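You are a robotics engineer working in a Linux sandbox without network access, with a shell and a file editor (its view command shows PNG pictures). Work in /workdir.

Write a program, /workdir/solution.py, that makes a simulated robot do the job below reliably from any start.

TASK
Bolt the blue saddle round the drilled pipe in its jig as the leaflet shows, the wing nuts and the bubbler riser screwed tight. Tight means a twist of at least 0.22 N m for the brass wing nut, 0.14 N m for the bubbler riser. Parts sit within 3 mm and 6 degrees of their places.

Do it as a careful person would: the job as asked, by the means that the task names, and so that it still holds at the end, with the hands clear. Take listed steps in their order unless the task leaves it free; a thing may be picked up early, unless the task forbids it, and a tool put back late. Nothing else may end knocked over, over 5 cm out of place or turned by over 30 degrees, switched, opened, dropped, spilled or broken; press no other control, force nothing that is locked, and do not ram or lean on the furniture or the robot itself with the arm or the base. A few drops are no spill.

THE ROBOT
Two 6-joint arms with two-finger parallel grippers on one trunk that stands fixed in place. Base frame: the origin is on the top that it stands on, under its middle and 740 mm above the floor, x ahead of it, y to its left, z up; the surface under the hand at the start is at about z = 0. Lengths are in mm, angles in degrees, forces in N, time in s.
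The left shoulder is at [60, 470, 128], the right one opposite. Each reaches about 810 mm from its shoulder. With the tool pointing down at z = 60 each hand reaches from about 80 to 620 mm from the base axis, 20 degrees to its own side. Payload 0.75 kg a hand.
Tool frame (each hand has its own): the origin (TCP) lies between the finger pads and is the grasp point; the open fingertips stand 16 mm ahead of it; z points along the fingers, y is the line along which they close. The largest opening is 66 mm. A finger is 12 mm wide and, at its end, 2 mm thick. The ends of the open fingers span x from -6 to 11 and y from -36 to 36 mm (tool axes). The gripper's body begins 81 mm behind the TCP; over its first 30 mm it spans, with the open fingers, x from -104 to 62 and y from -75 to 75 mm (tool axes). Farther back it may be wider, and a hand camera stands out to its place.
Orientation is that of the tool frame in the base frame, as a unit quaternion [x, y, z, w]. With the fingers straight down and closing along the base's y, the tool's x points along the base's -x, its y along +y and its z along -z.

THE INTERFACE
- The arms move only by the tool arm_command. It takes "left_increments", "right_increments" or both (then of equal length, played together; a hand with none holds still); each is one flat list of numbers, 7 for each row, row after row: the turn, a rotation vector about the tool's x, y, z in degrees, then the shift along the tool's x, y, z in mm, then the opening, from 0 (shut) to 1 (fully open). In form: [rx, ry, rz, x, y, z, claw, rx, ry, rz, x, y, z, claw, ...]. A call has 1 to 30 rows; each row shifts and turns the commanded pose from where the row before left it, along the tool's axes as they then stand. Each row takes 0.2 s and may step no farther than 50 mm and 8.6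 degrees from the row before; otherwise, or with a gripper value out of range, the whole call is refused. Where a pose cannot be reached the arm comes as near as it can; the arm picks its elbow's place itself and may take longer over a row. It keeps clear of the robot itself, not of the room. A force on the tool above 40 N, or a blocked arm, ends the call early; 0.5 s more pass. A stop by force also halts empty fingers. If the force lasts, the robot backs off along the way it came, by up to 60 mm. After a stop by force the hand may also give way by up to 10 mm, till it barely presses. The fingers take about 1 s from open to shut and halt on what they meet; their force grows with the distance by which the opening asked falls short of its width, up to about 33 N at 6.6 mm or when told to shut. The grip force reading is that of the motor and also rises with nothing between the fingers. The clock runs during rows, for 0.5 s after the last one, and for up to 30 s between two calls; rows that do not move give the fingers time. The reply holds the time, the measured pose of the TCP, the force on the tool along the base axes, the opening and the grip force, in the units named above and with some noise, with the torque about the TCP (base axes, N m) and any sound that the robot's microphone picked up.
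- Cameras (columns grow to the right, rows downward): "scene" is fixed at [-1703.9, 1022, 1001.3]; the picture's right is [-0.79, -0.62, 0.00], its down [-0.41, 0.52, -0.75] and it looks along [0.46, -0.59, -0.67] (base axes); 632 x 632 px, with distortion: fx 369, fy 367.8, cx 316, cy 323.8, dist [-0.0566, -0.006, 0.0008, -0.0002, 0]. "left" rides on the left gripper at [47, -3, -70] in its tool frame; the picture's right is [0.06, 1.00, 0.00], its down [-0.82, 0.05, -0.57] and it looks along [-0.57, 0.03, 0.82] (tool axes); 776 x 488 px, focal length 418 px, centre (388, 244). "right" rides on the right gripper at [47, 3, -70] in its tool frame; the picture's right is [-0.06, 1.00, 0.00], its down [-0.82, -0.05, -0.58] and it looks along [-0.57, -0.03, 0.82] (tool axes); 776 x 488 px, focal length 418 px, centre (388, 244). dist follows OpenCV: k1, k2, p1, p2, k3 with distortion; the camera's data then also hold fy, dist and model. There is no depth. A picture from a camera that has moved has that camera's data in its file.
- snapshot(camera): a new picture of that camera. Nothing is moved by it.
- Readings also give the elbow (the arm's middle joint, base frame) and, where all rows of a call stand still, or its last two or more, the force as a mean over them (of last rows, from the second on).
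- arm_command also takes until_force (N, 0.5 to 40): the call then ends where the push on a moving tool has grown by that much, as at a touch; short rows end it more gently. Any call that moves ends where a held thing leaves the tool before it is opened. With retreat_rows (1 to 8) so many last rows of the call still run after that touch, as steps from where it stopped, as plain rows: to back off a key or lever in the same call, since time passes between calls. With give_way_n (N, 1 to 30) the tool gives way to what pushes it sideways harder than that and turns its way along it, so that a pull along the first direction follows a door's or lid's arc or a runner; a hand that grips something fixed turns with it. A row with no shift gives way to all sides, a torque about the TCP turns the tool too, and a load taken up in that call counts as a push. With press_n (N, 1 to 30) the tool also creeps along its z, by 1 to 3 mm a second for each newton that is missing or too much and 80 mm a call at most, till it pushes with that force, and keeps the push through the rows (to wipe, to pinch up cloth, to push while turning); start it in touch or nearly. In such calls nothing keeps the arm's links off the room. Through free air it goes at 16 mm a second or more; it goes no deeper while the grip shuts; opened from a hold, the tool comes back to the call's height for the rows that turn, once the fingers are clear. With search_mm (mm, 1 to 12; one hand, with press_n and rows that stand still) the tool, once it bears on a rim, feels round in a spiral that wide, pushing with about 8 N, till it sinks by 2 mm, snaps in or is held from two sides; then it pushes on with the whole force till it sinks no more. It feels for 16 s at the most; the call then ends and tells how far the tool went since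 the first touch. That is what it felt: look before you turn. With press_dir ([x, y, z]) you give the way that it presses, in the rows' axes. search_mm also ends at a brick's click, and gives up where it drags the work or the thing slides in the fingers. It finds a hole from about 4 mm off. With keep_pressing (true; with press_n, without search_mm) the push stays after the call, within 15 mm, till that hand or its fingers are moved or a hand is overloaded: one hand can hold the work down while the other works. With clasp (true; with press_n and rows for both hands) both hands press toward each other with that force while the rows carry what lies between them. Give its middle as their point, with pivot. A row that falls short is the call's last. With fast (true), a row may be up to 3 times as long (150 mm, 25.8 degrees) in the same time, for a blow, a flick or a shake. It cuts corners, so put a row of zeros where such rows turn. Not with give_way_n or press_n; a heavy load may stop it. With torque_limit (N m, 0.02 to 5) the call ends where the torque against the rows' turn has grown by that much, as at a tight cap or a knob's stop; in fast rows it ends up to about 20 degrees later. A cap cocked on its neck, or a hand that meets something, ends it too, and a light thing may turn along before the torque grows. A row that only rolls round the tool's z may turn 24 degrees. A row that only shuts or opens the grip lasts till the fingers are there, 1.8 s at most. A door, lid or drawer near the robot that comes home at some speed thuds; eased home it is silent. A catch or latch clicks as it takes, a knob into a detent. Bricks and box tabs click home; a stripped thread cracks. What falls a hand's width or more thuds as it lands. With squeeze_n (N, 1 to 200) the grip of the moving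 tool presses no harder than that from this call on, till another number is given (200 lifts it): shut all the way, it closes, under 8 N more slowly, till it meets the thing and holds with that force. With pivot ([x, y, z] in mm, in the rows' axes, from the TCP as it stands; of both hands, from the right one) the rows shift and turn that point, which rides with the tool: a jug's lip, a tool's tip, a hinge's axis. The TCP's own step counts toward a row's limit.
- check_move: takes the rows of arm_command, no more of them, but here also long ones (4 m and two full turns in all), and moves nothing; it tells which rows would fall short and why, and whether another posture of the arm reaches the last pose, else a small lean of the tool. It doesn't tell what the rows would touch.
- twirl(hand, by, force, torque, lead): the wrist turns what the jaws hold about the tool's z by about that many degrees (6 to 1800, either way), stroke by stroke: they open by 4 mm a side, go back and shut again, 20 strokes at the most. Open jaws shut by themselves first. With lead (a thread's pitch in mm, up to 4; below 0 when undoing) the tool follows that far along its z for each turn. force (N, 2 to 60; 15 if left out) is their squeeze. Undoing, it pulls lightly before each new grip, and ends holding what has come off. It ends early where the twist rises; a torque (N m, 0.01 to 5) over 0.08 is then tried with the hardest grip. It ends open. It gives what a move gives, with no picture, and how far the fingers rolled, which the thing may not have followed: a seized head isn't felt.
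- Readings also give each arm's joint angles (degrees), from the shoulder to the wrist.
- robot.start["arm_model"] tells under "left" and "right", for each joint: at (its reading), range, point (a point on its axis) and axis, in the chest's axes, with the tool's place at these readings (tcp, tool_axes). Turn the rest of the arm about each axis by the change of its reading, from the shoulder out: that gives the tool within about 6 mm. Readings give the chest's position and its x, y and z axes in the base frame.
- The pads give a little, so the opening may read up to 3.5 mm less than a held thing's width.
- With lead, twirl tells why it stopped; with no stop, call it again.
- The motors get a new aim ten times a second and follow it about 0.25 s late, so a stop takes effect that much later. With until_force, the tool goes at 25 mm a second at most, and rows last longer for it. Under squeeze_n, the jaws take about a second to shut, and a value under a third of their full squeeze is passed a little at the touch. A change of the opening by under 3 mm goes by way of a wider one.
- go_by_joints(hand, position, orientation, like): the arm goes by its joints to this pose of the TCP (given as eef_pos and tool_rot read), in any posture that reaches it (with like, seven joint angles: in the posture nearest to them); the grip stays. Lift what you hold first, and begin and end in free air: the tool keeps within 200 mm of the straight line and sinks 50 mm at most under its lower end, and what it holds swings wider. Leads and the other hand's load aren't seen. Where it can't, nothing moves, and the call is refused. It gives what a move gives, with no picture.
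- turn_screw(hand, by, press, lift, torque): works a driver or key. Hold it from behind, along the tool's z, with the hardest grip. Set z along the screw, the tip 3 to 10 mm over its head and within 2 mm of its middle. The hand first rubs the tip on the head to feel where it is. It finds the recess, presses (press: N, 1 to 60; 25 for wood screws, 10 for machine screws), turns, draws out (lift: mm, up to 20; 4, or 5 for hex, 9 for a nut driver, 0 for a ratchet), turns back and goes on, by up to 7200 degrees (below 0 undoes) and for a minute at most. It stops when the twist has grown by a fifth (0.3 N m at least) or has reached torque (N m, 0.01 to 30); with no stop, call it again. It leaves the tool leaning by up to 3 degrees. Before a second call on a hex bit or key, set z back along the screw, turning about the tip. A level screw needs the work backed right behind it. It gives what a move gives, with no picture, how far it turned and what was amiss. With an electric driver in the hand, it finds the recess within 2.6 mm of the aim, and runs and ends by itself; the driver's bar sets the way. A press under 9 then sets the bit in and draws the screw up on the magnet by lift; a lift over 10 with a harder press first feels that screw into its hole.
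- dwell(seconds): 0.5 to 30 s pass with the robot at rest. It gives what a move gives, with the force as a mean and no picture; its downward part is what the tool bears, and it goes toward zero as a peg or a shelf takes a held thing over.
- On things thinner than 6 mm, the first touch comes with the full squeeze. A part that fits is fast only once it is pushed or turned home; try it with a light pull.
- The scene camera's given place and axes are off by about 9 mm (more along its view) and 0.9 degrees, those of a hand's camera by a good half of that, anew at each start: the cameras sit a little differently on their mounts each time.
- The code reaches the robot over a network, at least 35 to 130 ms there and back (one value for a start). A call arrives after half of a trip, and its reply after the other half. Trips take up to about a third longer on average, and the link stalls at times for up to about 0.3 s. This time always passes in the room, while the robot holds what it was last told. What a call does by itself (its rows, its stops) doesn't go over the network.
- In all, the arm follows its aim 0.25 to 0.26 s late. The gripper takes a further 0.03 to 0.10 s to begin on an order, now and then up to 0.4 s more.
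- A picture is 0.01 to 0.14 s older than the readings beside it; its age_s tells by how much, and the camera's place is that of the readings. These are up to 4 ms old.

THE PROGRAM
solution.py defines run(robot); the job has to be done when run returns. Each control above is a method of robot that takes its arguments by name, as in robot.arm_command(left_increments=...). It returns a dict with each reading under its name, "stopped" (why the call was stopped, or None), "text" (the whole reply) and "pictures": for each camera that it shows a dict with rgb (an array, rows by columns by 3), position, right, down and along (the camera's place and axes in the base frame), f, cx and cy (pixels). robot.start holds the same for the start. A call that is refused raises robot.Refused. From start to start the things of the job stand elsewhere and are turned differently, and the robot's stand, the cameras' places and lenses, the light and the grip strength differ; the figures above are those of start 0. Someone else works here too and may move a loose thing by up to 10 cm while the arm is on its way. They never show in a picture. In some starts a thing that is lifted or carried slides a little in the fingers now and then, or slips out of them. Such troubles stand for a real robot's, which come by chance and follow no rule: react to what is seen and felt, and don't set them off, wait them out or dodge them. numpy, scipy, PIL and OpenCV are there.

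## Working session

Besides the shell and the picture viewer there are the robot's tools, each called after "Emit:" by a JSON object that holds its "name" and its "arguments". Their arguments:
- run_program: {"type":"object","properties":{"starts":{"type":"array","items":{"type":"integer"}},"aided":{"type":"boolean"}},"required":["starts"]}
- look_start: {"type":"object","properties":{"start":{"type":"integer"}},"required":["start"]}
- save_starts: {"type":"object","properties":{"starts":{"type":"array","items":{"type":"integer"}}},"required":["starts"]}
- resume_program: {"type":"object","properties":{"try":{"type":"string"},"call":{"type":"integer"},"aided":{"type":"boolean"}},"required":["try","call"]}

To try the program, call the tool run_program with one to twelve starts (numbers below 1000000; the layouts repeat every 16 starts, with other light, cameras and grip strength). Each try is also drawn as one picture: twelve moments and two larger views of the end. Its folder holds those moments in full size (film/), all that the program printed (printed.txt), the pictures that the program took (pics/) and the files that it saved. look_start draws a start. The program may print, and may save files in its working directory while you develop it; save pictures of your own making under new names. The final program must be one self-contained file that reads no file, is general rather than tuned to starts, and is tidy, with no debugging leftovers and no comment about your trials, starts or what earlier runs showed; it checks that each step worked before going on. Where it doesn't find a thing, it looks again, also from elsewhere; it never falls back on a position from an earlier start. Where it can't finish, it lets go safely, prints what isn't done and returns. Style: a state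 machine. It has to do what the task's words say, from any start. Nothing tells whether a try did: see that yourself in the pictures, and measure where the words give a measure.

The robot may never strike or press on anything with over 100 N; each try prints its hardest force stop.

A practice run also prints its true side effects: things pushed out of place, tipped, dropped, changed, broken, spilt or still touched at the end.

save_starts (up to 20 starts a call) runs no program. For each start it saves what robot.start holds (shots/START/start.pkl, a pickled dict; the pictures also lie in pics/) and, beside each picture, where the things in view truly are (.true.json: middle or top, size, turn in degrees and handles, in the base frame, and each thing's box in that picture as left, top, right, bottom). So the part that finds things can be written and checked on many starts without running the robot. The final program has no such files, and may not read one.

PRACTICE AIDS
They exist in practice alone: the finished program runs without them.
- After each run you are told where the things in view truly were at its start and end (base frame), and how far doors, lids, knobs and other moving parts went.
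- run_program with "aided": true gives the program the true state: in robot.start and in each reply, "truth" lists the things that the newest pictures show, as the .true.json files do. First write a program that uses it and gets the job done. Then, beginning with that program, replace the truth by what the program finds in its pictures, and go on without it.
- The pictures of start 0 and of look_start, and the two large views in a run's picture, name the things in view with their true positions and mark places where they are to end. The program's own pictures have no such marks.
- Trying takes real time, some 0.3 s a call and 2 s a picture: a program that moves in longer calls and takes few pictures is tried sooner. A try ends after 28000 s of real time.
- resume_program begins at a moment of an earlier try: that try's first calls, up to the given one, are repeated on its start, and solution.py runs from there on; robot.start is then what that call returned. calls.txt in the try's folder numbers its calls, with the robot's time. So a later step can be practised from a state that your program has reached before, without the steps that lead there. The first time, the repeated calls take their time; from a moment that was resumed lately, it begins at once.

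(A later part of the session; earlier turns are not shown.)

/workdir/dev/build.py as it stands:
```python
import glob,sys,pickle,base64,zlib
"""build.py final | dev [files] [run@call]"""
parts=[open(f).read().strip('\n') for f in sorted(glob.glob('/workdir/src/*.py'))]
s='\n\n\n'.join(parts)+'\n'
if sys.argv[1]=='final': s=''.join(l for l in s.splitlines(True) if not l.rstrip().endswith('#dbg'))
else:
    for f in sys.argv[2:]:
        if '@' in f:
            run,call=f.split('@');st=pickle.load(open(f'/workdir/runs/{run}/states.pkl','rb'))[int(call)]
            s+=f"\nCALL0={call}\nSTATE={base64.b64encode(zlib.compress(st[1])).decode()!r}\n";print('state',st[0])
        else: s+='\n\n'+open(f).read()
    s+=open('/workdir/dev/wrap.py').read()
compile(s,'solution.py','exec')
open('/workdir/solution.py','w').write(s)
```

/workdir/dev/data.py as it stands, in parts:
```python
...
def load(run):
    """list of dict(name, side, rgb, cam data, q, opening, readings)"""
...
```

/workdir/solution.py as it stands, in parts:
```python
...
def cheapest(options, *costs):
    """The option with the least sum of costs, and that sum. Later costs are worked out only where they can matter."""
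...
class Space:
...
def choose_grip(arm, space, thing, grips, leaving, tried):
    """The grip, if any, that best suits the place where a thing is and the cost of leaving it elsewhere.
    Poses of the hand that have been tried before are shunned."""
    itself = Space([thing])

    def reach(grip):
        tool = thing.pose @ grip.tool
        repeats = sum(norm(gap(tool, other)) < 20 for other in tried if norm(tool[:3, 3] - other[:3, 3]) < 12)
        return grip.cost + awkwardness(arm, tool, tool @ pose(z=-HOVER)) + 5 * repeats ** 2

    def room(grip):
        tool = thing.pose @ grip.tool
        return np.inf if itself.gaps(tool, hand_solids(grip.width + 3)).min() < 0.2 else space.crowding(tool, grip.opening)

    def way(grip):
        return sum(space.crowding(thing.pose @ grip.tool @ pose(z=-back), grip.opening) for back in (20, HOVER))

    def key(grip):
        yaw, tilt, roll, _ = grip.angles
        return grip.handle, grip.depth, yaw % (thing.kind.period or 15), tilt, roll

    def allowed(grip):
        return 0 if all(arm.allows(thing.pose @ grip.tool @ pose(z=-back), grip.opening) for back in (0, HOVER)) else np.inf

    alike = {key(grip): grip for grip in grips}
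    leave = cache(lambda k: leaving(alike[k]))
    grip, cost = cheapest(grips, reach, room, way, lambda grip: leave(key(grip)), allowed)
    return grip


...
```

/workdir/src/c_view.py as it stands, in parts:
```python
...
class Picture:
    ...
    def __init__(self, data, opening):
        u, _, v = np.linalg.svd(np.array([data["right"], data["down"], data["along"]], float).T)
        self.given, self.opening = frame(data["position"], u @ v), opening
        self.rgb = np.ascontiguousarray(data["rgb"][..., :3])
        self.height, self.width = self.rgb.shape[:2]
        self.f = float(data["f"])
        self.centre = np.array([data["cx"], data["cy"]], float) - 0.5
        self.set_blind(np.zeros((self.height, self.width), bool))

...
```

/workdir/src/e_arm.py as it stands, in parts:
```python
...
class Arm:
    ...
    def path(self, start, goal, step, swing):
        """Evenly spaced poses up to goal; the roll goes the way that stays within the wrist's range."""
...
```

```bash
cd /workdir; grep -n 'grip, cost = cheapest' src/*.py; python3 - <<'E'
import glob
a='''    grip, cost = cheapest(grips, reach, room, way, lambda grip: leave(key(grip)), allowed)
    return grip
'''
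b='''    return cheapest(grips, reach, room, way, lambda grip: leave(key(grip)), allowed)[0]
'''
for p in glob.glob('src/*.py'):
    s=open(p).read()
    if a in s: open(p,'w').write(s.replace(a,b));print(p)
E
python3 dev/build.py dev; python3 dev/mock.py 020_start3 42 | tail -2; python3 dev/build.py final; sed -n 1940,2290p solution.py
```

```text
src/j_room.py:108:    grip, cost = cheapest(grips, reach, room, way, lambda grip: leave(key(grip)), allowed)
        self.move(over([start], step.height + lift + 2)[0], claw=gap_width, hold=1)
        if step.height > max(expected + 2, step.release - 1.5):
            self.start_thread(step, nut.pose)
            nut.seat = inv(self.jig.pose) @ arm.tool @ self.hold
            self.let_go()
            raise Trouble("the wing nut had not taken its thread")
        height, way_in, turned = max(min(step.height, expected + 0.5), 0), [], 0
        for _ in range(int(np.clip(round(2 * height / step.pitch), 2, 5))):
            self.confirm(arm.follow(way_in + over(start, height + np.array([5, 0])), learn=False, fast=True))
            if (arm.tool @ fork)[2, 3] > step.seat[2, 3] + height + 4:
                raise Trouble("the fingers did not get between the wings")
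            axis, fast = self.jig.pose @ step.aim(), bool(height > 2)
            commands = arm.swivel(apply(fork, step.handle.point), axis[:3, 3], steps_to(arm.q[5], end, 24 if fast else 8.2))
            free = self.turned_freely(arm.send(commands, torque_limit=step.twist, fast=fast))
            firm = not free and self.twist_home(step, axis, fork)
            wrist, astray = arm.q[5], norm(gap(arm.tool @ fork, axis)[:2]) > 3.5
            turned += wrist - play - start
            height -= step.pitch * (wrist - play - start) / 360
            nut.seat = inv(self.jig.pose) @ over([wrist - play], height)[0] @ fork
            self.move_jig()
            way_out = over(wrist - np.array([20, 30, 35, 35]), height + np.array([0, 7, lift, lift]))
            if not free or astray:
                arm.send(arm.swivel(apply(fork, step.handle.point), axis[:3, 3], [wrist - 20]), gap_width + 3)
                break
            start = wrist - play - 180
            way_in = way_out + over([*steps_to(wrist - 35, start, 24), start], height + lift)
        self.confirm(arm.follow(way_out + [pose(z=12) @ way_out[-1]], learn=False, fast=True))
        return turned, firm

    def wind_riser(self, step):
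        """Screw the riser in by its head, gripping it anew for each turn.
        Tells how far the hand turned until the twist rose, and whether the twist was met."""
        arm, grip = self.arm, Grip(step.handle, step.handle.depths[0])
        self.hold = hold = grip.hold

        def over(wrists, heights):
            return helix(arm, self.jig.pose @ step.aim(), hold, wrists, heights)

        self.travel(over([-WRIST_END], step.height + HOVER)[0], FULL_OPENING)
        self.inspect(step, self.look())
        height, turned = step.height, 0
        self.move(over([-WRIST_END], height)[0], claw=grip.opening, step=12)
        for _ in range(int(np.clip(round(height / step.pitch) + 2, 2, 4))):
            arm.send([], 0, hold=1)
            axis = self.jig.pose @ step.aim()
            free = self.drive(step, axis, height - 1, step.twist, fast=bool(height > 6))
            turned += arm.q[5] + WRIST_END
            height -= step.pitch * (arm.q[5] + WRIST_END) / 360
            firm = not free and self.twist_home(step, axis, hold)
            step.part.seat[2, 3] = step.seat[2, 3] + height
            arm.send([], grip.opening, hold=1)
            if firm:
                break
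            self.confirm(arm.follow(over(steps_to(arm.q[5], -WRIST_END, 24), height), learn=False, fast=True))
        self.move_jig()
        self.move(pose(z=HOVER) @ arm.tool, step=12)
        arm.resync()
        return turned, firm


# ---------------------------------------------------------------- the job, as a state machine

SURVEY = [(50, 190, 330, -8, 0), (80, 210, 310, 0, 0), (78, 340, 310, 0, 0), (60, 440, 310, 15, 0), (38, 380, 310, 0, 0),
          (40, 380, 310, 0, 90), (10, 380, 310, 0, 90), (-20, 320, 310, 0, 90), (-30, 200, 310, 0, 90),
          (25, 200, 310, 0, 40), (0, 300, 310, 0, -40), (-5, 440, 310, 15, -160), (50, 380, 310, 0, -160)]
TOUR = [(200, -110, 0, 0), (220, -60, 15, -10), (280, 10, 25, 15), (230, 45, -15, 0), (170, 80, -5, -20),
        (220, 110, 15, 0), (200, 170, 0, 10)]
BENCH = (40, 570, -670, 200)
LEAFLET_EDGES = (530, -200), (400, -880)
PATIENCE = 12
STOCK = {PIPES: 1, OUTLETS: 1, LOWERS: 1, RACKS: 1, RISERS: 1, GROMMETS: 1, NUTS: 2, BOLTS: 2, WASHERS: 2}


class Job:
    """Each state does its work and returns the next state. Too many setbacks in one step end the job."""

    def __init__(self, robot):
        self.robot, self.hand = robot, Hand(robot)
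        self.steps = leaflet_steps()
        self.step = self.trouble = None
        self.progress = self.setbacks = 0
        self.overview, self.astray, self.vain = [], {}, []
        self.pipe_is_true = self.disturbed = False

    @property
    def mishaps(self):
        return Trouble, self.robot.Refused, np.linalg.LinAlgError

    def run(self, state):
        while state:
            try:
                state = state()
            except self.mishaps as trouble:
                self.trouble, self.setbacks = trouble, self.setbacks + 1
                if isinstance(trouble, Gone):
                    self.astray[trouble.thing.kind] = trouble.thing
                    self.vain.append(trouble.thing.middle)
                state = self.recover if self.setbacks < PATIENCE else self.give_up

    def step_for(self, kind):
        return next(step for step in self.steps if step.kind is kind)

    def sweep(self):
        pictures = []
        for view in SURVEY:
            self.hand.move(radial(*view), claw=FULL_OPENING)
            pictures.append(self.hand.arm.look())
        self.overview = pictures[:]
        return pictures

    def take_in(self, pictures, kind, fallen=False):
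        """Add the things of a kind that are not known yet."""
        things = self.hand.things
        missing = STOCK.get(kind, 1) - sum(thing.kind is kind for thing in things)
        found = search(pictures, kind, things, BENCH, missing, fallen, 0.55) if missing else []
        things += found

    def pursue(self, pictures, kind, area, least, trust):
        """Add one thing of a kind, however it lies. Others look like it from afar, so each is looked at from near by;
        what rests on the table is trusted more, and what lies where the hand has reached in vain less."""
        def credit(thing):
            grounded = apply(thing.pose, kind.mesh.points)[:, 2].min() < 2
            return thing.merit + 0.07 * grounded - 0.15 * sum(norm(thing.middle - point) < 20 for point in self.vain)

        hand, found = self.hand, []
        hints = search(pictures, kind, hand.things, area, 5, True, least)
        for hint in sorted(hints, key=lambda hint: -credit(hint) * (0.5 + hint.share)):
            near = hand.look_at(hint.middle, 160 + 1.5 * kind.size, 3)
            found += search(near, kind, hand.things, square(hint.middle, 10 + kind.size), 1, True, 0.5)
            if found and credit(found[-1]) > 0.62:
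                break
        found = sorted((thing for thing in found if credit(thing) > trust), key=credit)[-1:]
        hand.things += found
        return bool(found)

    # ---- states

    def park_left(self):
        """The left arm is not needed; it goes out of the way."""
        start, shoulder = self.robot.start, SHOULDER[:2] * [1, -1]
        at, axes = np.array(start["left_eef_pos"]), Rotation.from_quat(start["left_tool_rot"]).as_matrix()
        if at[1] < shoulder[1] - 70:
            rows = []
            for goal in (np.r_[shoulder + 380 * unit(at[:2] - shoulder), 290], np.r_[shoulder + [340, 0], 290]):
                count = int(norm(goal - at) / 45) + 1
                rows += [0, 0, 0, *((goal - at) @ axes / count).tolist(), 1] * count
                at = goal
            self.robot.arm_command(left_increments=rows)
        return self.survey

    def survey(self):
        """Calibrate at the jig, and find what stands on the bench."""
        hand = self.hand
        arm, calibration = hand.arm, hand.calibration
        del hand.things[2:]
        arm.resync()
        hand.move(raised(arm, arm.tool, 310 - arm.tool[2, 3]), claw=FULL_OPENING)
        pictures = self.sweep()
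        if not any(calibration.spot_jig(pictures[i], hand.jig.pose[:2, 3]) for i in (0, 9, 12, 1)):
            raise Trouble("the jig is not to be seen")
        for picture in pictures:
            arm.register(picture)
            calibration.see_jig(picture)
        hand.move_jig()
        for picture in pictures:
            arm.register(picture)
        hand.things += [hand.jig, *(spot_leaflet(pictures, edge) for edge in LEAFLET_EDGES)]
        for view in TOUR:
            tool = viewpoint(apply(hand.jig.pose, [0, 0, 30]), *view)
            if np.isfinite(awkwardness(arm, tool, tool) + Space(hand.things).crowding(tool, FULL_OPENING)):
                hand.travel(tool)
                pictures.append(hand.look())
        for picture in pictures:
            arm.register(picture)
        for kind in STOCK:
            self.take_in(pictures, kind)
        cradles = [Thing(CRADLE, pose(*t.pose[:2, 3], rz=yaw_of(t.pose)), CRADLES)
                   for t in hand.things if t.kind is PIPES and t.pose[2, 3] > 21]
        hand.things += cradles
        self.take_in(pictures, CRADLES)
        for kind in STOCK:
            self.take_in(pictures, kind, fallen=True)
        return self.choose

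    def choose(self):
        """Go on with the first step that is not done. Both wing nuts are started before they are run down in turns."""
        step = next((step for step in self.steps if not step.part), None)
        slack = [other for other in self.steps if other.part and not other.done]
        if slack and not (step and step.kind is slack[0].kind):
            step = max(slack, key=lambda other: other.height)
        self.step, progress = step, sum(bool(other.part) + other.done for other in self.steps)
        if not step:
            return self.finish
        if progress > self.progress:
            self.progress, self.setbacks = progress, 0
        if self.setbacks >= PATIENCE:
            return self.give_up
        if self.disturbed:
            return self.review
        if not self.pipe_is_true and (step.kind in (GROMMETS, OUTLETS) or step.part):
            return self.true_pipe
        return self.tighten if step.part else self.fetch

    def find(self):
        """Look for the step's part: first round the place where it was last, then all over the bench."""
        hand, kind = self.hand, self.step.kind
        if kind in self.astray:
            stray = self.astray.pop(kind)
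            hand.things, point = hand.others(stray), stray.middle * [1, 1, 0] + 10 * UP
            if self.pursue(hand.look_at(point, 280, 3), kind, square(point, 135), 0.42, 0.48):
                return self.fetch
        hand.travel(radial(*SURVEY[0]), FULL_OPENING)
        if self.pursue(self.sweep(), kind, BENCH, 0.3, 0):
            return self.fetch
        raise Trouble(f"no {kind.name} is to be seen")

    def fetch(self):
        """Take up a part for the step; if no grip can bring it straight to its seat, take it to set it down anew."""
        hand, step = self.hand, self.step
        loose = [thing for thing in hand.things if thing.kind is step.kind and thing.seat is None]
        if not loose or step.kind in self.astray:
            return self.find
        thing = min(loose, key=lambda thing: norm(thing.middle - apply(hand.jig.pose, step.seat[:3, 3])))
        arm, space, grips = hand.arm, Space(hand.others(thing)), thing.grips()
        grip = choose_grip(arm, space, thing, [grip for grip in grips if grip.straight or not step.pitch],
                           lambda grip: hand.choose_place(step, grip, grip.hold, space)[2], hand.tried)
        if grip:
            hand.pick(thing, grip)
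            return self.fit
        spot = free_spot(self.overview, hand.others(thing))
        grip = choose_grip(arm, space, thing, grips + thing.pinches(),
                           lambda grip: choose_rest(arm, space, step.kind, spot, grip, grip.hold)[1], hand.tried)
        if not grip:
            raise hand.lose(thing, "can't be gripped where it lies")
        hand.pick(thing, grip)
        return self.set_down

    def set_down(self):
        """Leave the load on the table, where it is then found anew."""
        hand, part = self.hand, self.hand.load
        hand.set_down(free_spot(self.overview, hand.others()))
        self.astray[part.kind], self.setbacks = part, self.setbacks + 1
        return self.choose

    def fit(self):
        """Put the load in its place. If it slips out right over it, it may well have dropped in."""
        hand, step, part = self.hand, self.step, self.hand.load
        self.pipe_is_true &= step.kind is RISERS
        try:
            hand.insert(step)
        except Gone:
            if norm((inv(hand.jig.pose) @ part.pose)[:2, 3] - step.aim()[:2, 3]) > 6:
                raise
            hand.things.append(part)
        lift = pose(z=step.release if step.pitch else 0, rz=yaw_of(inv(hand.jig.pose) @ part.pose))
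        step.part, part.seat = part, pose(*step.aim()[:3, 3]) @ lift
        hand.move_jig()
        hand.let_go()
        return self.check

    def check(self):
        """See that the part sits in its place, and how the parts sit on which later ones are centred."""
        hand, step, part = self.hand, self.step, self.step.part
        picture = hand.look()
        hand.inspect(step, picture)
        if not step.sits_well():
            step.part = part.seat = None
            raise Trouble(f"the {step.kind.name} sits badly")
        for base in {later.base for later in self.steps if later.base and later.base.part and not later.part} - {step}:
            hand.update(base, hand.measure(base, [picture]), 0.45)
        return self.choose

    def review(self):
        """Look again at the part that was laid in last, in case it has been disturbed."""
        fitted, self.disturbed = [step for step in self.steps if step.part], False
        if not fitted or fitted[-1].twist:
            return self.choose
        self.step = fitted[-1]
        return self.check

    def true_pipe(self):
        """The pipe rolls easily; its hole must be on top before it is plugged, covered and clamped."""
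        pipe = self.step_for(PIPES)
        self.pipe_is_true = not self.hand.true_pipe(pipe, covered=bool(self.step.part))
        if self.pipe_is_true:
            return self.choose
        for step in self.steps:
            if step.base is pipe and step.part:
                step.part.seat = step.aim()
        self.hand.move_jig()
        raise Trouble("the pipe does not lie true")

    def tighten(self):
        """Screw a part on. It is tight when, seen at its seat and turned once more, it bears its twist at once.
        Where one wing nut goes down, the other may come slack. Together they draw the outlet level."""
        hand, step = self.hand, self.step
        step.passes += 1
        turned, firm = (hand.wind_nut if step.kind is NUTS else hand.wind_riser)(step)
        step.turned += turned
        if turned > 60:
            for other in self.steps:
                other.tight &= other.kind is not step.kind
        elif firm and step.height > 0.6 * step.release > step.pitch * step.turned / 360:
            raise Trouble(f"the {step.kind.name} binds before it is home")
        else:
            step.tight = firm
        if step.tight and step.kind is NUTS:
            self.step_for(OUTLETS).settle()
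            hand.move_jig()
        if not step.tight and step.passes > 9:
            raise Trouble(f"the {step.kind.name} does not get tight")
        return self.choose

    def recover(self):
        """Get the hand clear of things again after a trouble. A part that won't go in is set down and gripped anew."""
        hand, arm = self.hand, self.hand.arm
        self.disturbed |= bool(norm(arm.tool[:2, 3] - hand.jig.pose[:2, 3]) < 130)
        if not hand.load and arm.opening < FULL_OPENING - 3:
            arm.send([], min(arm.opening + 6, FULL_OPENING), hold=1)
        if arm.tool[2, 3] < 200:
            arm.move(raised(arm, arm.tool, 50), step=12)
        arm.resync()
        hand.confirm()
        return self.set_down if hand.load else self.choose if self.step else self.survey

    def give_up(self):
        """Let go safely and tell what is left."""
        hand, arm = self.hand, self.hand.arm
        print("Not done:", ", ".join(step.kind.name for step in self.steps if not step.done), "-", self.trouble)
        try:
            if hand.load:
                hand.set_down(free_spot(self.overview, hand.others()))
        except self.mishaps as trouble:
            print("The part in the hand could not be set down with care:", trouble)
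        with suppress(*self.mishaps):
            arm.send([], min(arm.opening + 8, FULL_OPENING), hold=2)
            arm.move(raised(arm, arm.tool, 80), step=12)

    def finish(self):
        """Take the hand well away from the work."""
        self.hand.move(raised(self.hand.arm, self.hand.arm.tool, 80), claw=FULL_OPENING)
        print("Done: the saddle is bolted round the pipe; the wing nuts and the riser are tight.")


def run(robot):
    job = Job(robot)
    job.run(job.park_left)Traceback (most recent call last):
  File "/workdir/dev/mock.py", line 7, in <module>
    N.overview=shots(RUN,J,range(13));J=N
               ~~~~~^^^^^^^^^^^^^^^^^
  File "<string>", line 81, in shots
  File "/workdir/dev/data.py", line 12, in load
    out.append(dict(file=files[k],side=side,cam=c,read=last,truth=r.get('truth'),q=np.delete(last[side+'_joint angles'],2),opening=last[side+'_opening']));k+=1
                         ~~~~~^^^
IndexError: list index out of range
```

```bash
cd /workdir; python3 dev/build.py final; grep -c dbg solution.py; cp -r src keep/src_039; cp solution.py keep/solution_039.py
```

```text
0
```

Emit:
{"name": "run_program", "arguments": {"starts": [2000,2001,2002,2003,2004,2005,2006,2007]}}

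```text
start 2000: the program ran to its end; ended at 986 s after 683 calls; force stops 0; side effects: none; picture: runs/039_start2000/film.png
truly, at the start (base frame, mm): lower saddle half middle [94.0, -146.0, 10.0], turned 149.0 degrees; drilled pipe middle [470.0, -127.0, 17.0], turned 90.0 degrees; saddle outlet middle [212.0, -448.0, 22.0], turned 105.0 degrees; brass wing nut middle [330.0, -552.0, 12.0], turned 142.0 degrees; bubbler riser middle [434.0, -507.0, 44.0], turned -47.0 degrees; valve leaflet middle [629.0, 460.0, 133.0], turned -90.0 degrees; test gauge middle [245.0, -600.0, 44.0], turned -90.0 degrees; torn diaphragm middle [440.0, 330.0, 16.0], turned -90.0 degrees; green valve bonnet middle [350.0, 650.0, 29.0], turned -90.0 degrees; pump parts board middle [160.0, -600.0, 10.0], turned -90.0 degrees; tray middle [380.0, 225.0, 12.0], turned -90.0 degrees; new diaphragm middle [270.0, 245.0, 16.0], turned -90.0 degrees; pipe rest middle [425.0, -190.0, 11.0], turned -90.0 degrees; saddle leaflet middle [607.0, -191.0, 133.0], turned -91.0 degrees
truly, at the end (base frame, mm): drilled pipe middle [301.0, -189.0, 48.0], turned 90.0 degrees; saddle outlet middle [301.0, -190.0, 72.0], turned 90.0 degrees; saddle bolt middle [260.0, -190.0, 52.0], turned 141.0 degrees; saddle washer middle [261.0, -190.0, 56.0], turned 88.0 degrees; brass wing nut middle [260.0, -190.0, 69.0], turned 173.0 degrees; bubbler riser middle [301.0, -190.0, 127.0], turned 158.0 degrees; valve leaflet middle [629.0, 460.0, 133.0], turned -90.0 degrees; pipe rest middle [424.0, -190.0, 11.0], turned -89.0 degrees; torn diaphragm middle [440.0, 330.0, 16.0], turned -90.0 degrees; green valve bonnet middle [350.0, 650.0, 29.0], turned -90.0 degrees; saddle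 leaflet middle [607.0, -191.0, 133.0], turned -91.0 degrees; tray middle [380.0, 225.0, 12.0], turned -90.0 degrees; new diaphragm middle [270.0, 245.0, 16.0], turned -90.0 degrees; washer board middle [376.0, 119.0, 8.0], turned -90.0 degrees
Done: the saddle is bolted round the pipe; the wing nuts and the riser are tight.

start 2001: the program ran to its end; ended at 940 s after 684 calls; force stops 0; side effects: none; picture: runs/039_start2001/film.png
truly, at the start (base frame, mm): lower saddle half middle [136.0, -19.0, 10.0], turned -175.0 degrees; drilled pipe middle [414.0, -262.0, 25.0], turned -110.0 degrees; saddle outlet middle [393.0, -480.0, 22.0], turned -105.0 degrees; saddle bolt middle [347.0, 98.0, 15.0], turned 2.0 degrees; saddle bolt middle [341.0, 61.0, 15.0], turned -69.0 degrees; bubbler riser middle [178.0, -307.0, 44.0], turned 5.0 degrees; washer board middle [203.0, 118.0, 8.0], turned -95.0 degrees; new diaphragm middle [270.0, 245.0, 16.0], turned -90.0 degrees; tray middle [380.0, 225.0, 12.0], turned -90.0 degrees; test gauge middle [245.0, -600.0, 44.0], turned -90.0 degrees; pipe rest middle [413.0, -261.0, 11.0], turned -110.0 degrees; pump parts board middle [160.0, -600.0, 10.0], turned -90.0 degrees; saddle leaflet middle [610.0, -227.0, 133.0], turned -93.0 degrees; orange barrel seal middle [75.0, -600.0, 18.0], turned -90.0 degrees
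truly, at the end (base frame, mm): drilled pipe middle [300.0, -190.0, 49.0], turned -90.0 degrees; saddle outlet middle [300.0, -190.0, 73.0], turned -90.0 degrees; saddle bolt middle [260.0, -190.0, 51.0], turned -36.0 degrees; saddle washer middle [260.0, -189.0, 56.0], turned 166.0 degrees; saddle bolt middle [340.0, -190.0, 53.0], turned -100.0 degrees; brass wing nut middle [340.0, -190.0, 69.0], turned 4.0 degrees; brass wing nut middle [260.0, -190.0, 69.0], turned -36.0 degrees; bubbler riser middle [300.0, -190.0, 128.0], turned 165.0 degrees; valve leaflet middle [629.0, 460.0, 133.0], turned -90.0 degrees; torn diaphragm middle [440.0, 330.0, 16.0], turned -90.0 degrees; green valve bonnet middle [350.0, 650.0, 29.0], turned -90.0 degrees; pipe rest middle [413.0, -261.0, 11.0], turned -110.0 degrees; saddle leaflet middle [610.0, -227.0, 133.0], turned -93.0 degrees; tray middle [380.0, 225.0, 12.0], turned -90.0 degrees; new diaphragm middle [270.0, 245.0, 16.0], turned -90.0 degrees; washer board middle [203.0, 118.0, 8.0], turned -95.0 degrees
Done: the saddle is bolted round the pipe; the wing nuts and the riser are tight.

start 2002: the program ran to its end; ended at 837 s after 583 calls; force stops 0; side effects: none; picture: runs/039_start2002/film.png
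truly, at the start (base frame, mm): lower saddle half middle [182.0, 92.0, 10.0], turned 134.0 degrees; drilled pipe middle [429.0, -124.0, 25.0], turned -97.0 degrees; orange grommet middle [422.0, 98.0, 19.0], turned -56.0 degrees; saddle outlet middle [140.0, -306.0, 22.0], turned 106.0 degrees; saddle bolt middle [384.0, 16.0, 15.0], turned -9.0 degrees; saddle washer middle [283.0, 115.0, 17.0], turned -92.0 degrees; saddle bolt middle [450.0, -326.0, 15.0], turned 166.0 degrees; saddle washer middle [338.0, 113.0, 17.0], turned -92.0 degrees; brass wing nut middle [498.0, -419.0, 12.0], turned -3.0 degrees; brass wing nut middle [358.0, -414.0, 12.0], turned 123.0 degrees; bubbler riser middle [228.0, -453.0, 44.0], turned -104.0 degrees; washer board middle [338.0, 113.0, 8.0], turned -92.0 degrees; pipe rest middle [428.0, -124.0, 11.0], turned -97.0 degrees; new diaphragm middle [270.0, 245.0, 16.0], turned -90.0 degrees; test gauge middle [245.0, -600.0, 44.0], turned -90.0 degrees; tray middle [380.0, 225.0, 12.0], turned -90.0 degrees
truly, at the end (base frame, mm): drilled pipe middle [300.0, -191.0, 49.0], turned -90.0 degrees; orange grommet middle [300.0, -191.0, 68.0], turned 144.0 degrees; saddle outlet middle [300.0, -190.0, 72.0], turned 90.0 degrees; saddle bolt middle [260.0, -190.0, 51.0], turned -36.0 degrees; saddle washer middle [260.0, -190.0, 56.0], turned 136.0 degrees; saddle washer middle [340.0, -189.0, 56.0], turned -18.0 degrees; brass wing nut middle [260.0, -190.0, 69.0], turned -45.0 degrees; bubbler riser middle [299.0, -190.0, 127.0], turned 108.0 degrees; valve leaflet middle [629.0, 460.0, 133.0], turned -90.0 degrees; torn diaphragm middle [440.0, 330.0, 16.0], turned -90.0 degrees; green valve bonnet middle [350.0, 650.0,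 29.0], turned -90.0 degrees; pipe rest middle [428.0, -124.0, 11.0], turned -97.0 degrees; saddle leaflet middle [608.0, -163.0, 133.0], turned -90.0 degrees; tray middle [380.0, 225.0, 12.0], turned -90.0 degrees; new diaphragm middle [270.0, 245.0, 16.0], turned -90.0 degrees; washer board middle [338.0, 113.0, 8.0], turned -92.0 degrees
Done: the saddle is bolted round the pipe; the wing nuts and the riser are tight.

start 2003: the program ran to its end; ended at 979 s after 679 calls; force stops 0; side effects: none; picture: runs/039_start2003/film.png
truly, at the start (base frame, mm): lower saddle half middle [181.0, -78.0, 10.0], turned -146.0 degrees; drilled pipe middle [430.0, -212.0, 25.0], turned -90.0 degrees; orange grommet middle [271.0, -34.0, 11.0], turned 157.0 degrees; saddle outlet middle [471.0, -483.0, 22.0], turned 173.0 degrees; saddle bolt middle [380.0, -56.0, 15.0], turned -34.0 degrees; saddle washer middle [309.0, 78.0, 17.0], turned -98.0 degrees; saddle washer middle [364.0, 71.0, 17.0], turned -98.0 degrees; brass wing nut middle [425.0, -370.0, 12.0], turned -131.0 degrees; brass wing nut middle [326.0, -433.0, 12.0], turned -179.0 degrees; bubbler riser middle [154.0, -176.0, 44.0], turned 144.0 degrees; washer board middle [364.0, 71.0, 8.0], turned -98.0 degrees; pipe rest middle [429.0, -212.0, 11.0], turned -90.0 degrees; new diaphragm middle [270.0, 245.0, 16.0], turned -90.0 degrees; tray middle [380.0, 225.0, 12.0], turned -90.0 degrees; saddle leaflet middle [595.0, -53.0, 133.0], turned -83.0 degrees; test gauge middle [245.0, -600.0, 44.0], turned -90.0 degrees
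truly, at the end (base frame, mm): drilled pipe middle [300.0, -191.0, 48.0], turned -90.0 degrees; orange grommet middle [301.0, -191.0, 67.0], turned 129.0 degrees; saddle outlet middle [300.0, -190.0, 72.0], turned -90.0 degrees; saddle bolt middle [340.0, -190.0, 51.0], turned -46.0 degrees; saddle washer middle [260.0, -190.0, 55.0], turned 126.0 degrees; saddle bolt middle [260.0, -190.0, 51.0], turned -99.0 degrees; saddle washer middle [340.0, -190.0, 56.0], turned -24.0 degrees; brass wing nut middle [260.0, -190.0, 68.0], turned 162.0 degrees; bubbler riser middle [299.0, -190.0, 127.0], turned -74.0 degrees; valve leaflet middle [629.0, 460.0, 133.0], turned -90.0 degrees; torn diaphragm middle [440.0, 330.0, 16.0], turned -90.0 degrees; pipe rest middle [429.0, -212.0, 11.0], turned -90.0 degrees; green valve bonnet middle [350.0, 650.0, 29.0], turned -90.0 degrees; tray middle [380.0, 225.0, 12.0], turned -90.0 degrees; new diaphragm middle [270.0, 245.0, 16.0], turned -90.0 degrees; saddle leaflet middle [595.0, -53.0, 133.0], turned -83.0 degrees
Done: the saddle is bolted round the pipe; the wing nuts and the riser are tight.

start 2004: the program ran to its end; ended at 875 s after 595 calls; force stops 0; side effects: none; picture: runs/039_start2004/film.png
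truly, at the start (base frame, mm): lower saddle half middle [152.0, -136.0, 10.0], turned -28.0 degrees; drilled pipe middle [420.0, -174.0, 25.0], turned -91.0 degrees; saddle outlet middle [509.0, -514.0, 22.0], turned -5.0 degrees; saddle bolt middle [357.0, -440.0, 15.0], turned -18.0 degrees; bubbler riser middle [360.0, -493.0, 44.0], turned -151.0 degrees; valve leaflet middle [629.0, 460.0, 133.0], turned -90.0 degrees; torn diaphragm middle [440.0, 330.0, 16.0], turned -90.0 degrees; test gauge middle [245.0, -600.0, 44.0], turned -90.0 degrees; green valve bonnet middle [350.0, 650.0, 29.0], turned -90.0 degrees; pump parts board middle [160.0, -600.0, 10.0], turned -90.0 degrees; tray middle [380.0, 225.0, 12.0], turned -90.0 degrees; new diaphragm middle [270.0, 245.0, 16.0], turned -90.0 degrees; pipe rest middle [419.0, -174.0, 11.0], turned -91.0 degrees; washer board middle [352.0, 119.0, 8.0], turned -87.0 degrees
truly, at the end (base frame, mm): drilled pipe middle [300.0, -191.0, 48.0], turned -90.0 degrees; saddle outlet middle [300.0, -190.0, 72.0], turned 90.0 degrees; saddle washer middle [260.0, -190.0, 56.0], turned 102.0 degrees; saddle bolt middle [260.0, -190.0, 51.0], turned 84.0 degrees; brass wing nut middle [260.0, -190.0, 69.0], turned 147.0 degrees; bubbler riser middle [301.0, -189.0, 127.0], turned 69.0 degrees; valve leaflet middle [629.0, 460.0, 133.0], turned -90.0 degrees; torn diaphragm middle [440.0, 330.0, 16.0], turned -90.0 degrees; green valve bonnet middle [350.0, 650.0, 29.0], turned -90.0 degrees; pipe rest middle [419.0, -174.0, 11.0], turned -91.0 degrees; tray middle [380.0, 225.0, 12.0], turned -90.0 degrees; new diaphragm middle [270.0, 245.0, 16.0], turned -90.0 degrees; saddle leaflet middle [607.0, -117.0, 133.0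], turned -87.0 degrees; washer board middle [352.0, 119.0, 8.0], turned -87.0 degrees
Done: the saddle is bolted round the pipe; the wing nuts and the riser are tight.

start 2005: the program ran to its end; ended at 1222 s after 851 calls; force stops 0; side effects: none; picture: runs/039_start2005/film.png
truly, at the start (base frame, mm): lower saddle half middle [160.0, -40.0, 10.0], turned 0.0 degrees; drilled pipe middle [420.0, -96.0, 25.0], turned -91.0 degrees; saddle outlet middle [109.0, -263.0, 22.0], turned 24.0 degrees; brass wing nut middle [373.0, -227.0, 12.0], turned 98.0 degrees; brass wing nut middle [344.0, -354.0, 12.0], turned -157.0 degrees; bubbler riser middle [450.0, -431.0, 44.0], turned 168.0 degrees; torn diaphragm middle [440.0, 330.0, 16.0], turned -90.0 degrees; green valve bonnet middle [350.0, 650.0, 29.0], turned -90.0 degrees; valve leaflet middle [629.0, 460.0, 133.0], turned -90.0 degrees; tray middle [380.0, 225.0, 12.0], turned -90.0 degrees; new diaphragm middle [270.0, 245.0, 16.0], turned -90.0 degrees; test gauge middle [245.0, -600.0, 44.0], turned -90.0 degrees; saddle leaflet middle [578.0, -156.0, 133.0], turned -90.0 degrees; pipe rest middle [419.0, -96.0, 11.0], turned -91.0 degrees; washer board middle [340.0, 104.0, 8.0], turned -93.0 degrees
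truly, at the end (base frame, mm): drilled pipe middle [300.0, -189.0, 48.0], turned -90.0 degrees; saddle outlet middle [300.0, -190.0, 72.0], turned -90.0 degrees; saddle bolt middle [260.0, -190.0, 52.0], turned 21.0 degrees; saddle washer middle [260.0, -190.0, 56.0], turned -121.0 degrees; brass wing nut middle [260.0, -190.0, 68.0], turned -12.0 degrees; bubbler riser middle [300.0, -190.0, 127.0], turned 12.0 degrees; torn diaphragm middle [440.0, 330.0, 16.0], turned -90.0 degrees; green valve bonnet middle [350.0, 650.0, 29.0], turned -90.0 degrees; valve leaflet middle [629.0, 460.0, 133.0], turned -90.0 degrees; tray middle [380.0, 225.0, 12.0], turned -90.0 degrees; new diaphragm middle [270.0, 245.0, 16.0], turned -90.0 degrees; pipe rest middle [419.0, -96.0, 11.0], turned -91.0 degrees; saddle leaflet middle [578.0, -156.0, 133.0], turned -90.0 degrees; washer board middle [340.0, 103.0, 8.0], turned -93.0 degrees
Done: the saddle is bolted round the pipe; the wing nuts and the riser are tight.

start 2006: the program ran to its end; ended at 974 s after 683 calls; force stops 0; side effects: none; picture: runs/039_start2006/film.png
truly, at the start (base frame, mm): lower saddle half middle [188.0, 27.0, 10.0], turned -164.0 degrees; drilled pipe middle [406.0, -179.0, 25.0], turned -99.0 degrees; saddle outlet middle [449.0, -410.0, 22.0], turned -152.0 degrees; bubbler riser middle [211.0, -418.0, 44.0], turned -61.0 degrees; torn diaphragm middle [440.0, 330.0, 16.0], turned -90.0 degrees; green valve bonnet middle [350.0, 650.0, 29.0], turned -90.0 degrees; valve leaflet middle [629.0, 460.0, 133.0], turned -90.0 degrees; tray middle [380.0, 225.0, 12.0], turned -90.0 degrees; new diaphragm middle [270.0, 245.0, 16.0], turned -90.0 degrees; test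 gauge middle [245.0, -600.0, 44.0], turned -90.0 degrees; pipe rest middle [405.0, -179.0, 11.0], turned -99.0 degrees; pump parts board middle [160.0, -600.0, 10.0], turned -90.0 degrees; saddle leaflet middle [624.0, -267.0, 133.0], turned -91.0 degrees; washer board middle [421.0, 68.0, 8.0], turned -111.0 degrees
truly, at the end (base frame, mm): drilled pipe middle [300.0, -191.0, 48.0], turned -90.0 degrees; saddle outlet middle [300.0, -190.0, 72.0], turned -90.0 degrees; saddle washer middle [260.0, -191.0, 56.0], turned 123.0 degrees; saddle bolt middle [260.0, -190.0, 52.0], turned -99.0 degrees; brass wing nut middle [260.0, -190.0, 68.0], turned -176.0 degrees; bubbler riser middle [300.0, -190.0, 127.0], turned 129.0 degrees; torn diaphragm middle [440.0, 330.0, 16.0], turned -90.0 degrees; green valve bonnet middle [350.0, 650.0, 29.0], turned -90.0 degrees; valve leaflet middle [629.0, 460.0, 133.0], turned -90.0 degrees; pipe rest middle [405.0, -179.0, 11.0], turned -99.0 degrees; tray middle [380.0, 225.0, 12.0], turned -90.0 degrees; new diaphragm middle [270.0, 245.0, 16.0], turned -90.0 degrees; saddle leaflet middle [624.0, -267.0, 133.0], turned -91.0 degrees; washer board middle [421.0, 68.0, 8.0], turned -111.0 degrees
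Done: the saddle is bolted round the pipe; the wing nuts and the riser are tight.

start 2007: the program ran to its end; ended at 866 s after 616 calls; force stops 0; side effects: none; picture: runs/039_start2007/film.png
truly, at the start (base frame, mm): lower saddle half middle [87.0, -248.0, 10.0], turned 23.0 degrees; drilled pipe middle [393.0, -198.0, 25.0], turned -91.0 degrees; saddle outlet middle [204.0, -435.0, 22.0], turned -122.0 degrees; bubbler riser middle [323.0, -316.0, 44.0], turned 13.0 degrees; valve leaflet middle [579.0, 410.0, 133.0], turned -90.0 degrees; saddle leaflet middle [568.0, -362.0, 133.0], turned -88.0 degrees; green valve bonnet middle [300.0, 600.0, 29.0], turned -90.0 degrees; torn diaphragm middle [390.0, 280.0, 16.0], turned -90.0 degrees; pipe rest middle [392.0, -198.0, 11.0], turned -91.0 degrees; tray middle [330.0, 175.0, 12.0], turned -90.0 degrees; new diaphragm middle [220.0, 195.0, 16.0], turned -90.0 degrees
truly, at the end (base frame, mm): drilled pipe middle [251.0, -241.0, 48.0], turned -90.0 degrees; saddle outlet middle [251.0, -241.0, 72.0], turned -90.0 degrees; saddle bolt middle [210.0, -240.0, 52.0], turned -99.0 degrees; saddle washer middle [211.0, -241.0, 55.0], turned 161.0 degrees; brass wing nut middle [210.0, -240.0, 68.0], turned -175.0 degrees; bubbler riser middle [250.0, -241.0, 127.0], turned -163.0 degrees; valve leaflet middle [579.0, 410.0, 133.0], turned -90.0 degrees; green valve bonnet middle [300.0, 600.0, 29.0], turned -90.0 degrees; pipe rest middle [392.0, -198.0, 11.0], turned -91.0 degrees; torn diaphragm middle [390.0, 280.0, 16.0], turned -90.0 degrees; washer board middle [304.0, 11.0, 8.0], turned -57.0 degrees; saddle leaflet middle [568.0, -362.0, 133.0], turned -88.0 degrees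; tray middle [330.0, 175.0, 12.0], turned -90.0 degrees; new diaphragm middle [220.0, 195.0, 16.0], turned -90.0 degrees
Done: the saddle is bolted round the pipe; the wing nuts and the riser are tight.
```

View /workdir/runs/039_start2005/film.png

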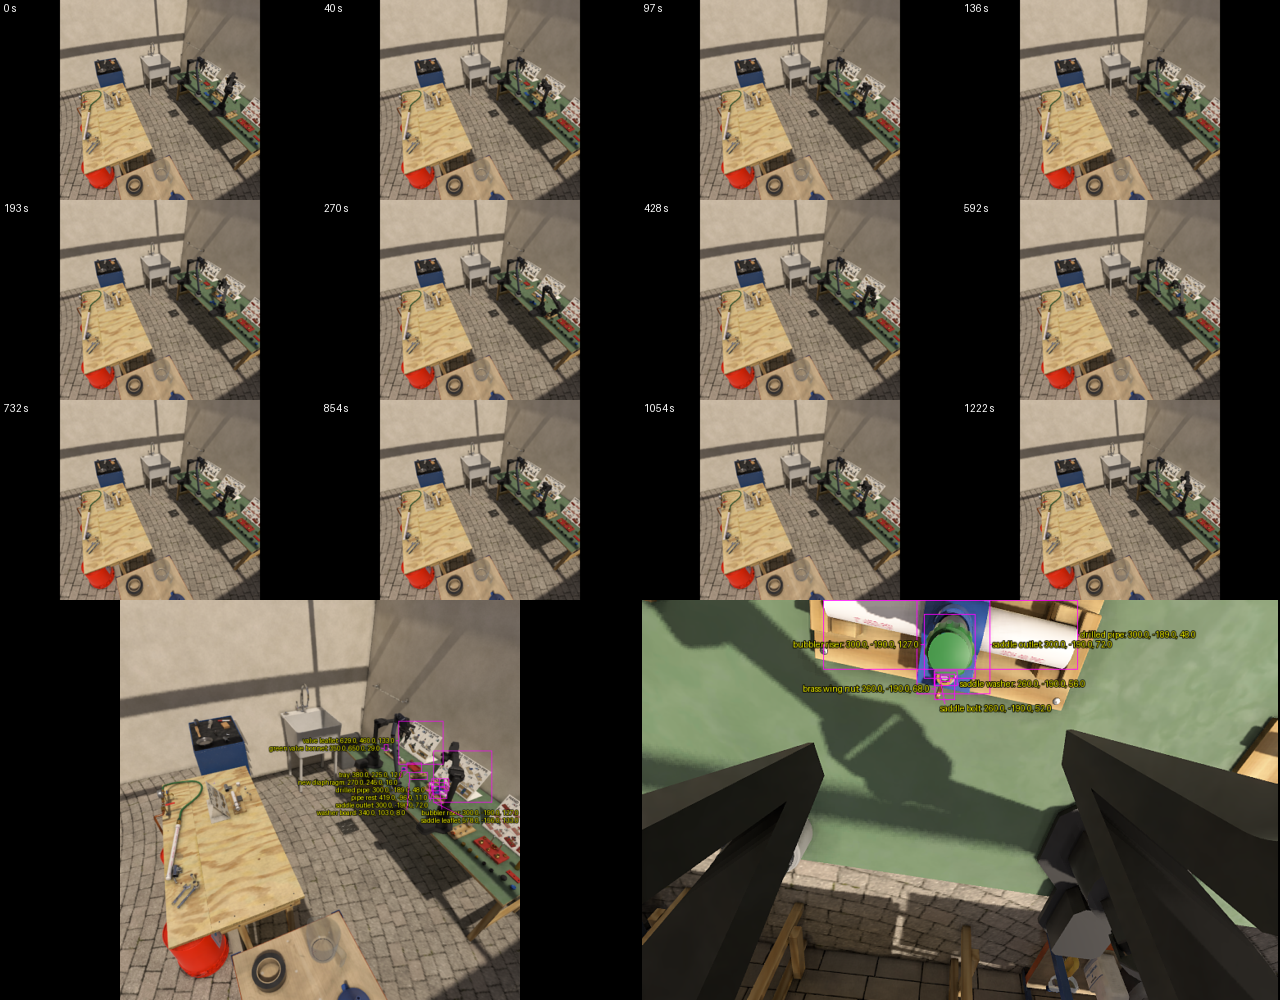

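```bash
cd /workdir; ls runs/039_start2005 runs/039_start2005/film; ls runs/039_start2005/pics | tail -4; cat runs/039_start2005/printed.txt; tail -30 runs/039_start2005/calls.txt | cut -c1-220
```

```text
runs/039_start2005:
calls.txt
film
film.png
pics
printed.txt
solution.py

runs/039_start2005/film:
00_0s.png
01_40s.png
02_97s.png
03_136s.png
04_193s.png
05_270s.png
06_428s.png
07_592s.png
08_732s.png
09_854s.png
10_1054s.png
11_1222s.png
877_right.json
877_right.png
901_right.json
901_right.png
Done: the saddle is bolted round the pipe; the wing nuts and the riser are tight.
822 1164.6 s arm_command
823 1167.4 s arm_command
824 1168.9 s arm_command
825 1172.4 s arm_command
826 1173.4 s arm_command
827 1183.7 s arm_command
828 1186.5 s arm_command
829 1188.0 s arm_command
830 1191.4 s arm_command
831 1192.5 s arm_command
832 1197.7 s arm_command
833 1199.0 s arm_command
834 1200.2 s arm_command
835 1201.5 s arm_command
836 1202.7 s arm_command
837 1203.7 s arm_command
838 1205.4 s arm_command
839 1206.2 s go_by_joints
840 1209.3 s arm_command
841 1210.1 s go_by_joints
842 1210.5 s snapshot
843 1212.7 s arm_command
844 1213.7 s arm_command
845 1214.9 s arm_command
846 1216.2 s arm_command
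847 1217.4 s arm_command
848 1218.5 s arm_command
849 1220.1 s arm_command
850 1221.0 s go_by_joints
851 1222.0 s arm_command
```

```bash
cd /workdir; cat > dev/t140.py <<'E'
import sys,glob,cv2,numpy as np,os
pat=sys.argv[1];ks=eval(sys.argv[2]) if len(sys.argv)>2 else [-1]
tiles=[]
for d in sorted(glob.glob(f'/workdir/runs/{pat}')):
    fs=sorted(glob.glob(d+'/pics/*_right.png'),key=lambda f:int(os.path.basename(f).split('_')[0]))
    for k in ks:
        im=cv2.imread(fs[k])[0:330,168:608].copy()
        cv2.putText(im,d[-4:]+' '+os.path.basename(fs[k]),(4,322),0,0.6,(0,255,255),2);tiles.append(im)
while len(tiles)%4: tiles.append(tiles[0]*0)
cv2.imwrite('/workdir/v/a.png',np.vstack([np.hstack(tiles[i:i+4]) for i in range(0,len(tiles),4)]))
E
python3 dev/t140.py '039_*' '[-1]'
```

```text
(no output)
```

View /workdir/v/a.png

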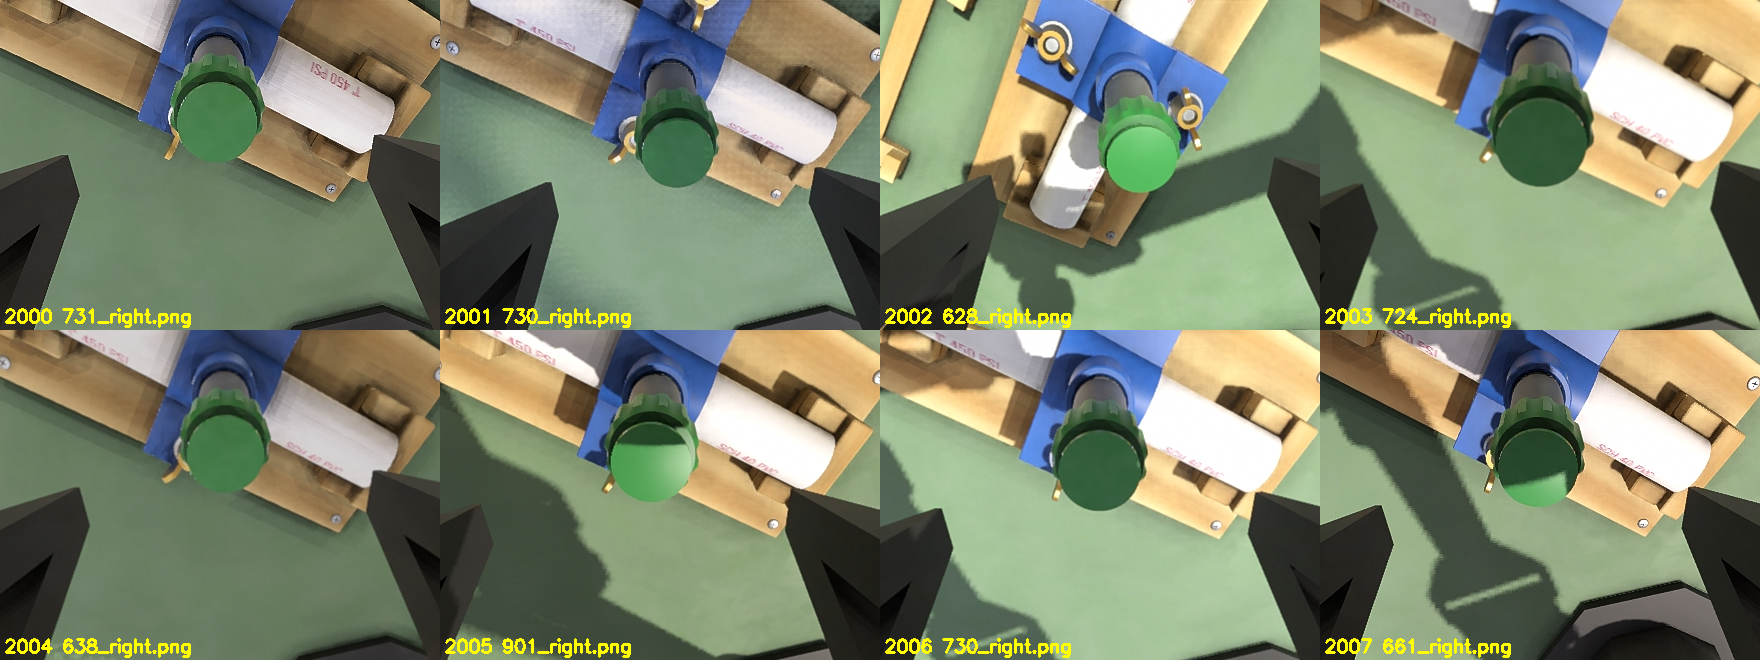

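```bash
cd /workdir; cat runs/039_start2005/pics/901_right.json; echo; cat > dev/t141.py <<'E'
"""t141.py PATTERN : last views of the far nut, near nut; per run one row"""
import sys,glob,cv2,numpy as np,os,json
rows=[]
for d in sorted(glob.glob(f'/workdir/runs/{sys.argv[1]}')):
    n=int(d.split('start')[-1])
    fs=sorted(glob.glob(d+'/pics/*_right.png'),key=lambda f:int(os.path.basename(f).split('_')[0]))
    cams=[json.load(open(f[:-3]+'json')) for f in fs]
    c=cams[-1];p=np.array(c['position']);
    X=np.array(c['right']);Y=np.array(c['down']);Z=np.array(c['along'])
    toolx=-0.06*X-0.82*Y-0.57*Z;toolz=-0.58*Y+0.82*Z
    t=p-47*toolx;jig=t+toolz*(60-t[2])/toolz[2]
    tiles=[]
    for dx in (40,-40):
        got=0
        for f,c in zip(fs[::-1],cams[::-1]):
            v=jig+[dx,0,5]-np.array(c['position']);z=v@c['along']
            if z<30 or z>260: continue
            u=388+418*(v@c['right'])/z;w=244+418*(v@c['down'])/z
            if 150<u<626 and 30<w<330:
                r=int(418*42/z);im=cv2.copyMakeBorder(cv2.imread(f),r,r,r,r,0)
                im=cv2.resize(im[int(w):int(w)+2*r,int(u):int(u)+2*r],(200,200),interpolation=cv2.INTER_AREA)
                cv2.putText(im,f'{n} {os.path.basename(f)[:3]} {"far" if dx>0 else "near"}',(2,194),0,0.5,(0,255,255),1);tiles.append(im);got+=1
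                if got==4: break
        tiles+=[np.zeros((200,200,3),np.uint8)]*(4-got)
    rows.append(np.hstack(tiles))
cv2.imwrite('/workdir/v/a.png',np.vstack(rows))
E
python3 dev/t141.py '039_*'
```

```text
{"position": [338.1, -171.1, 284.5], "right": [0.4288, -0.9029, -0.0324], "down": [-0.7257, -0.3655, 0.5829], "along": [-0.5382, -0.2265, -0.8118], "f": 417.6, "cx": 388.0, "cy": 244.0, "age_s": 0.031}
```

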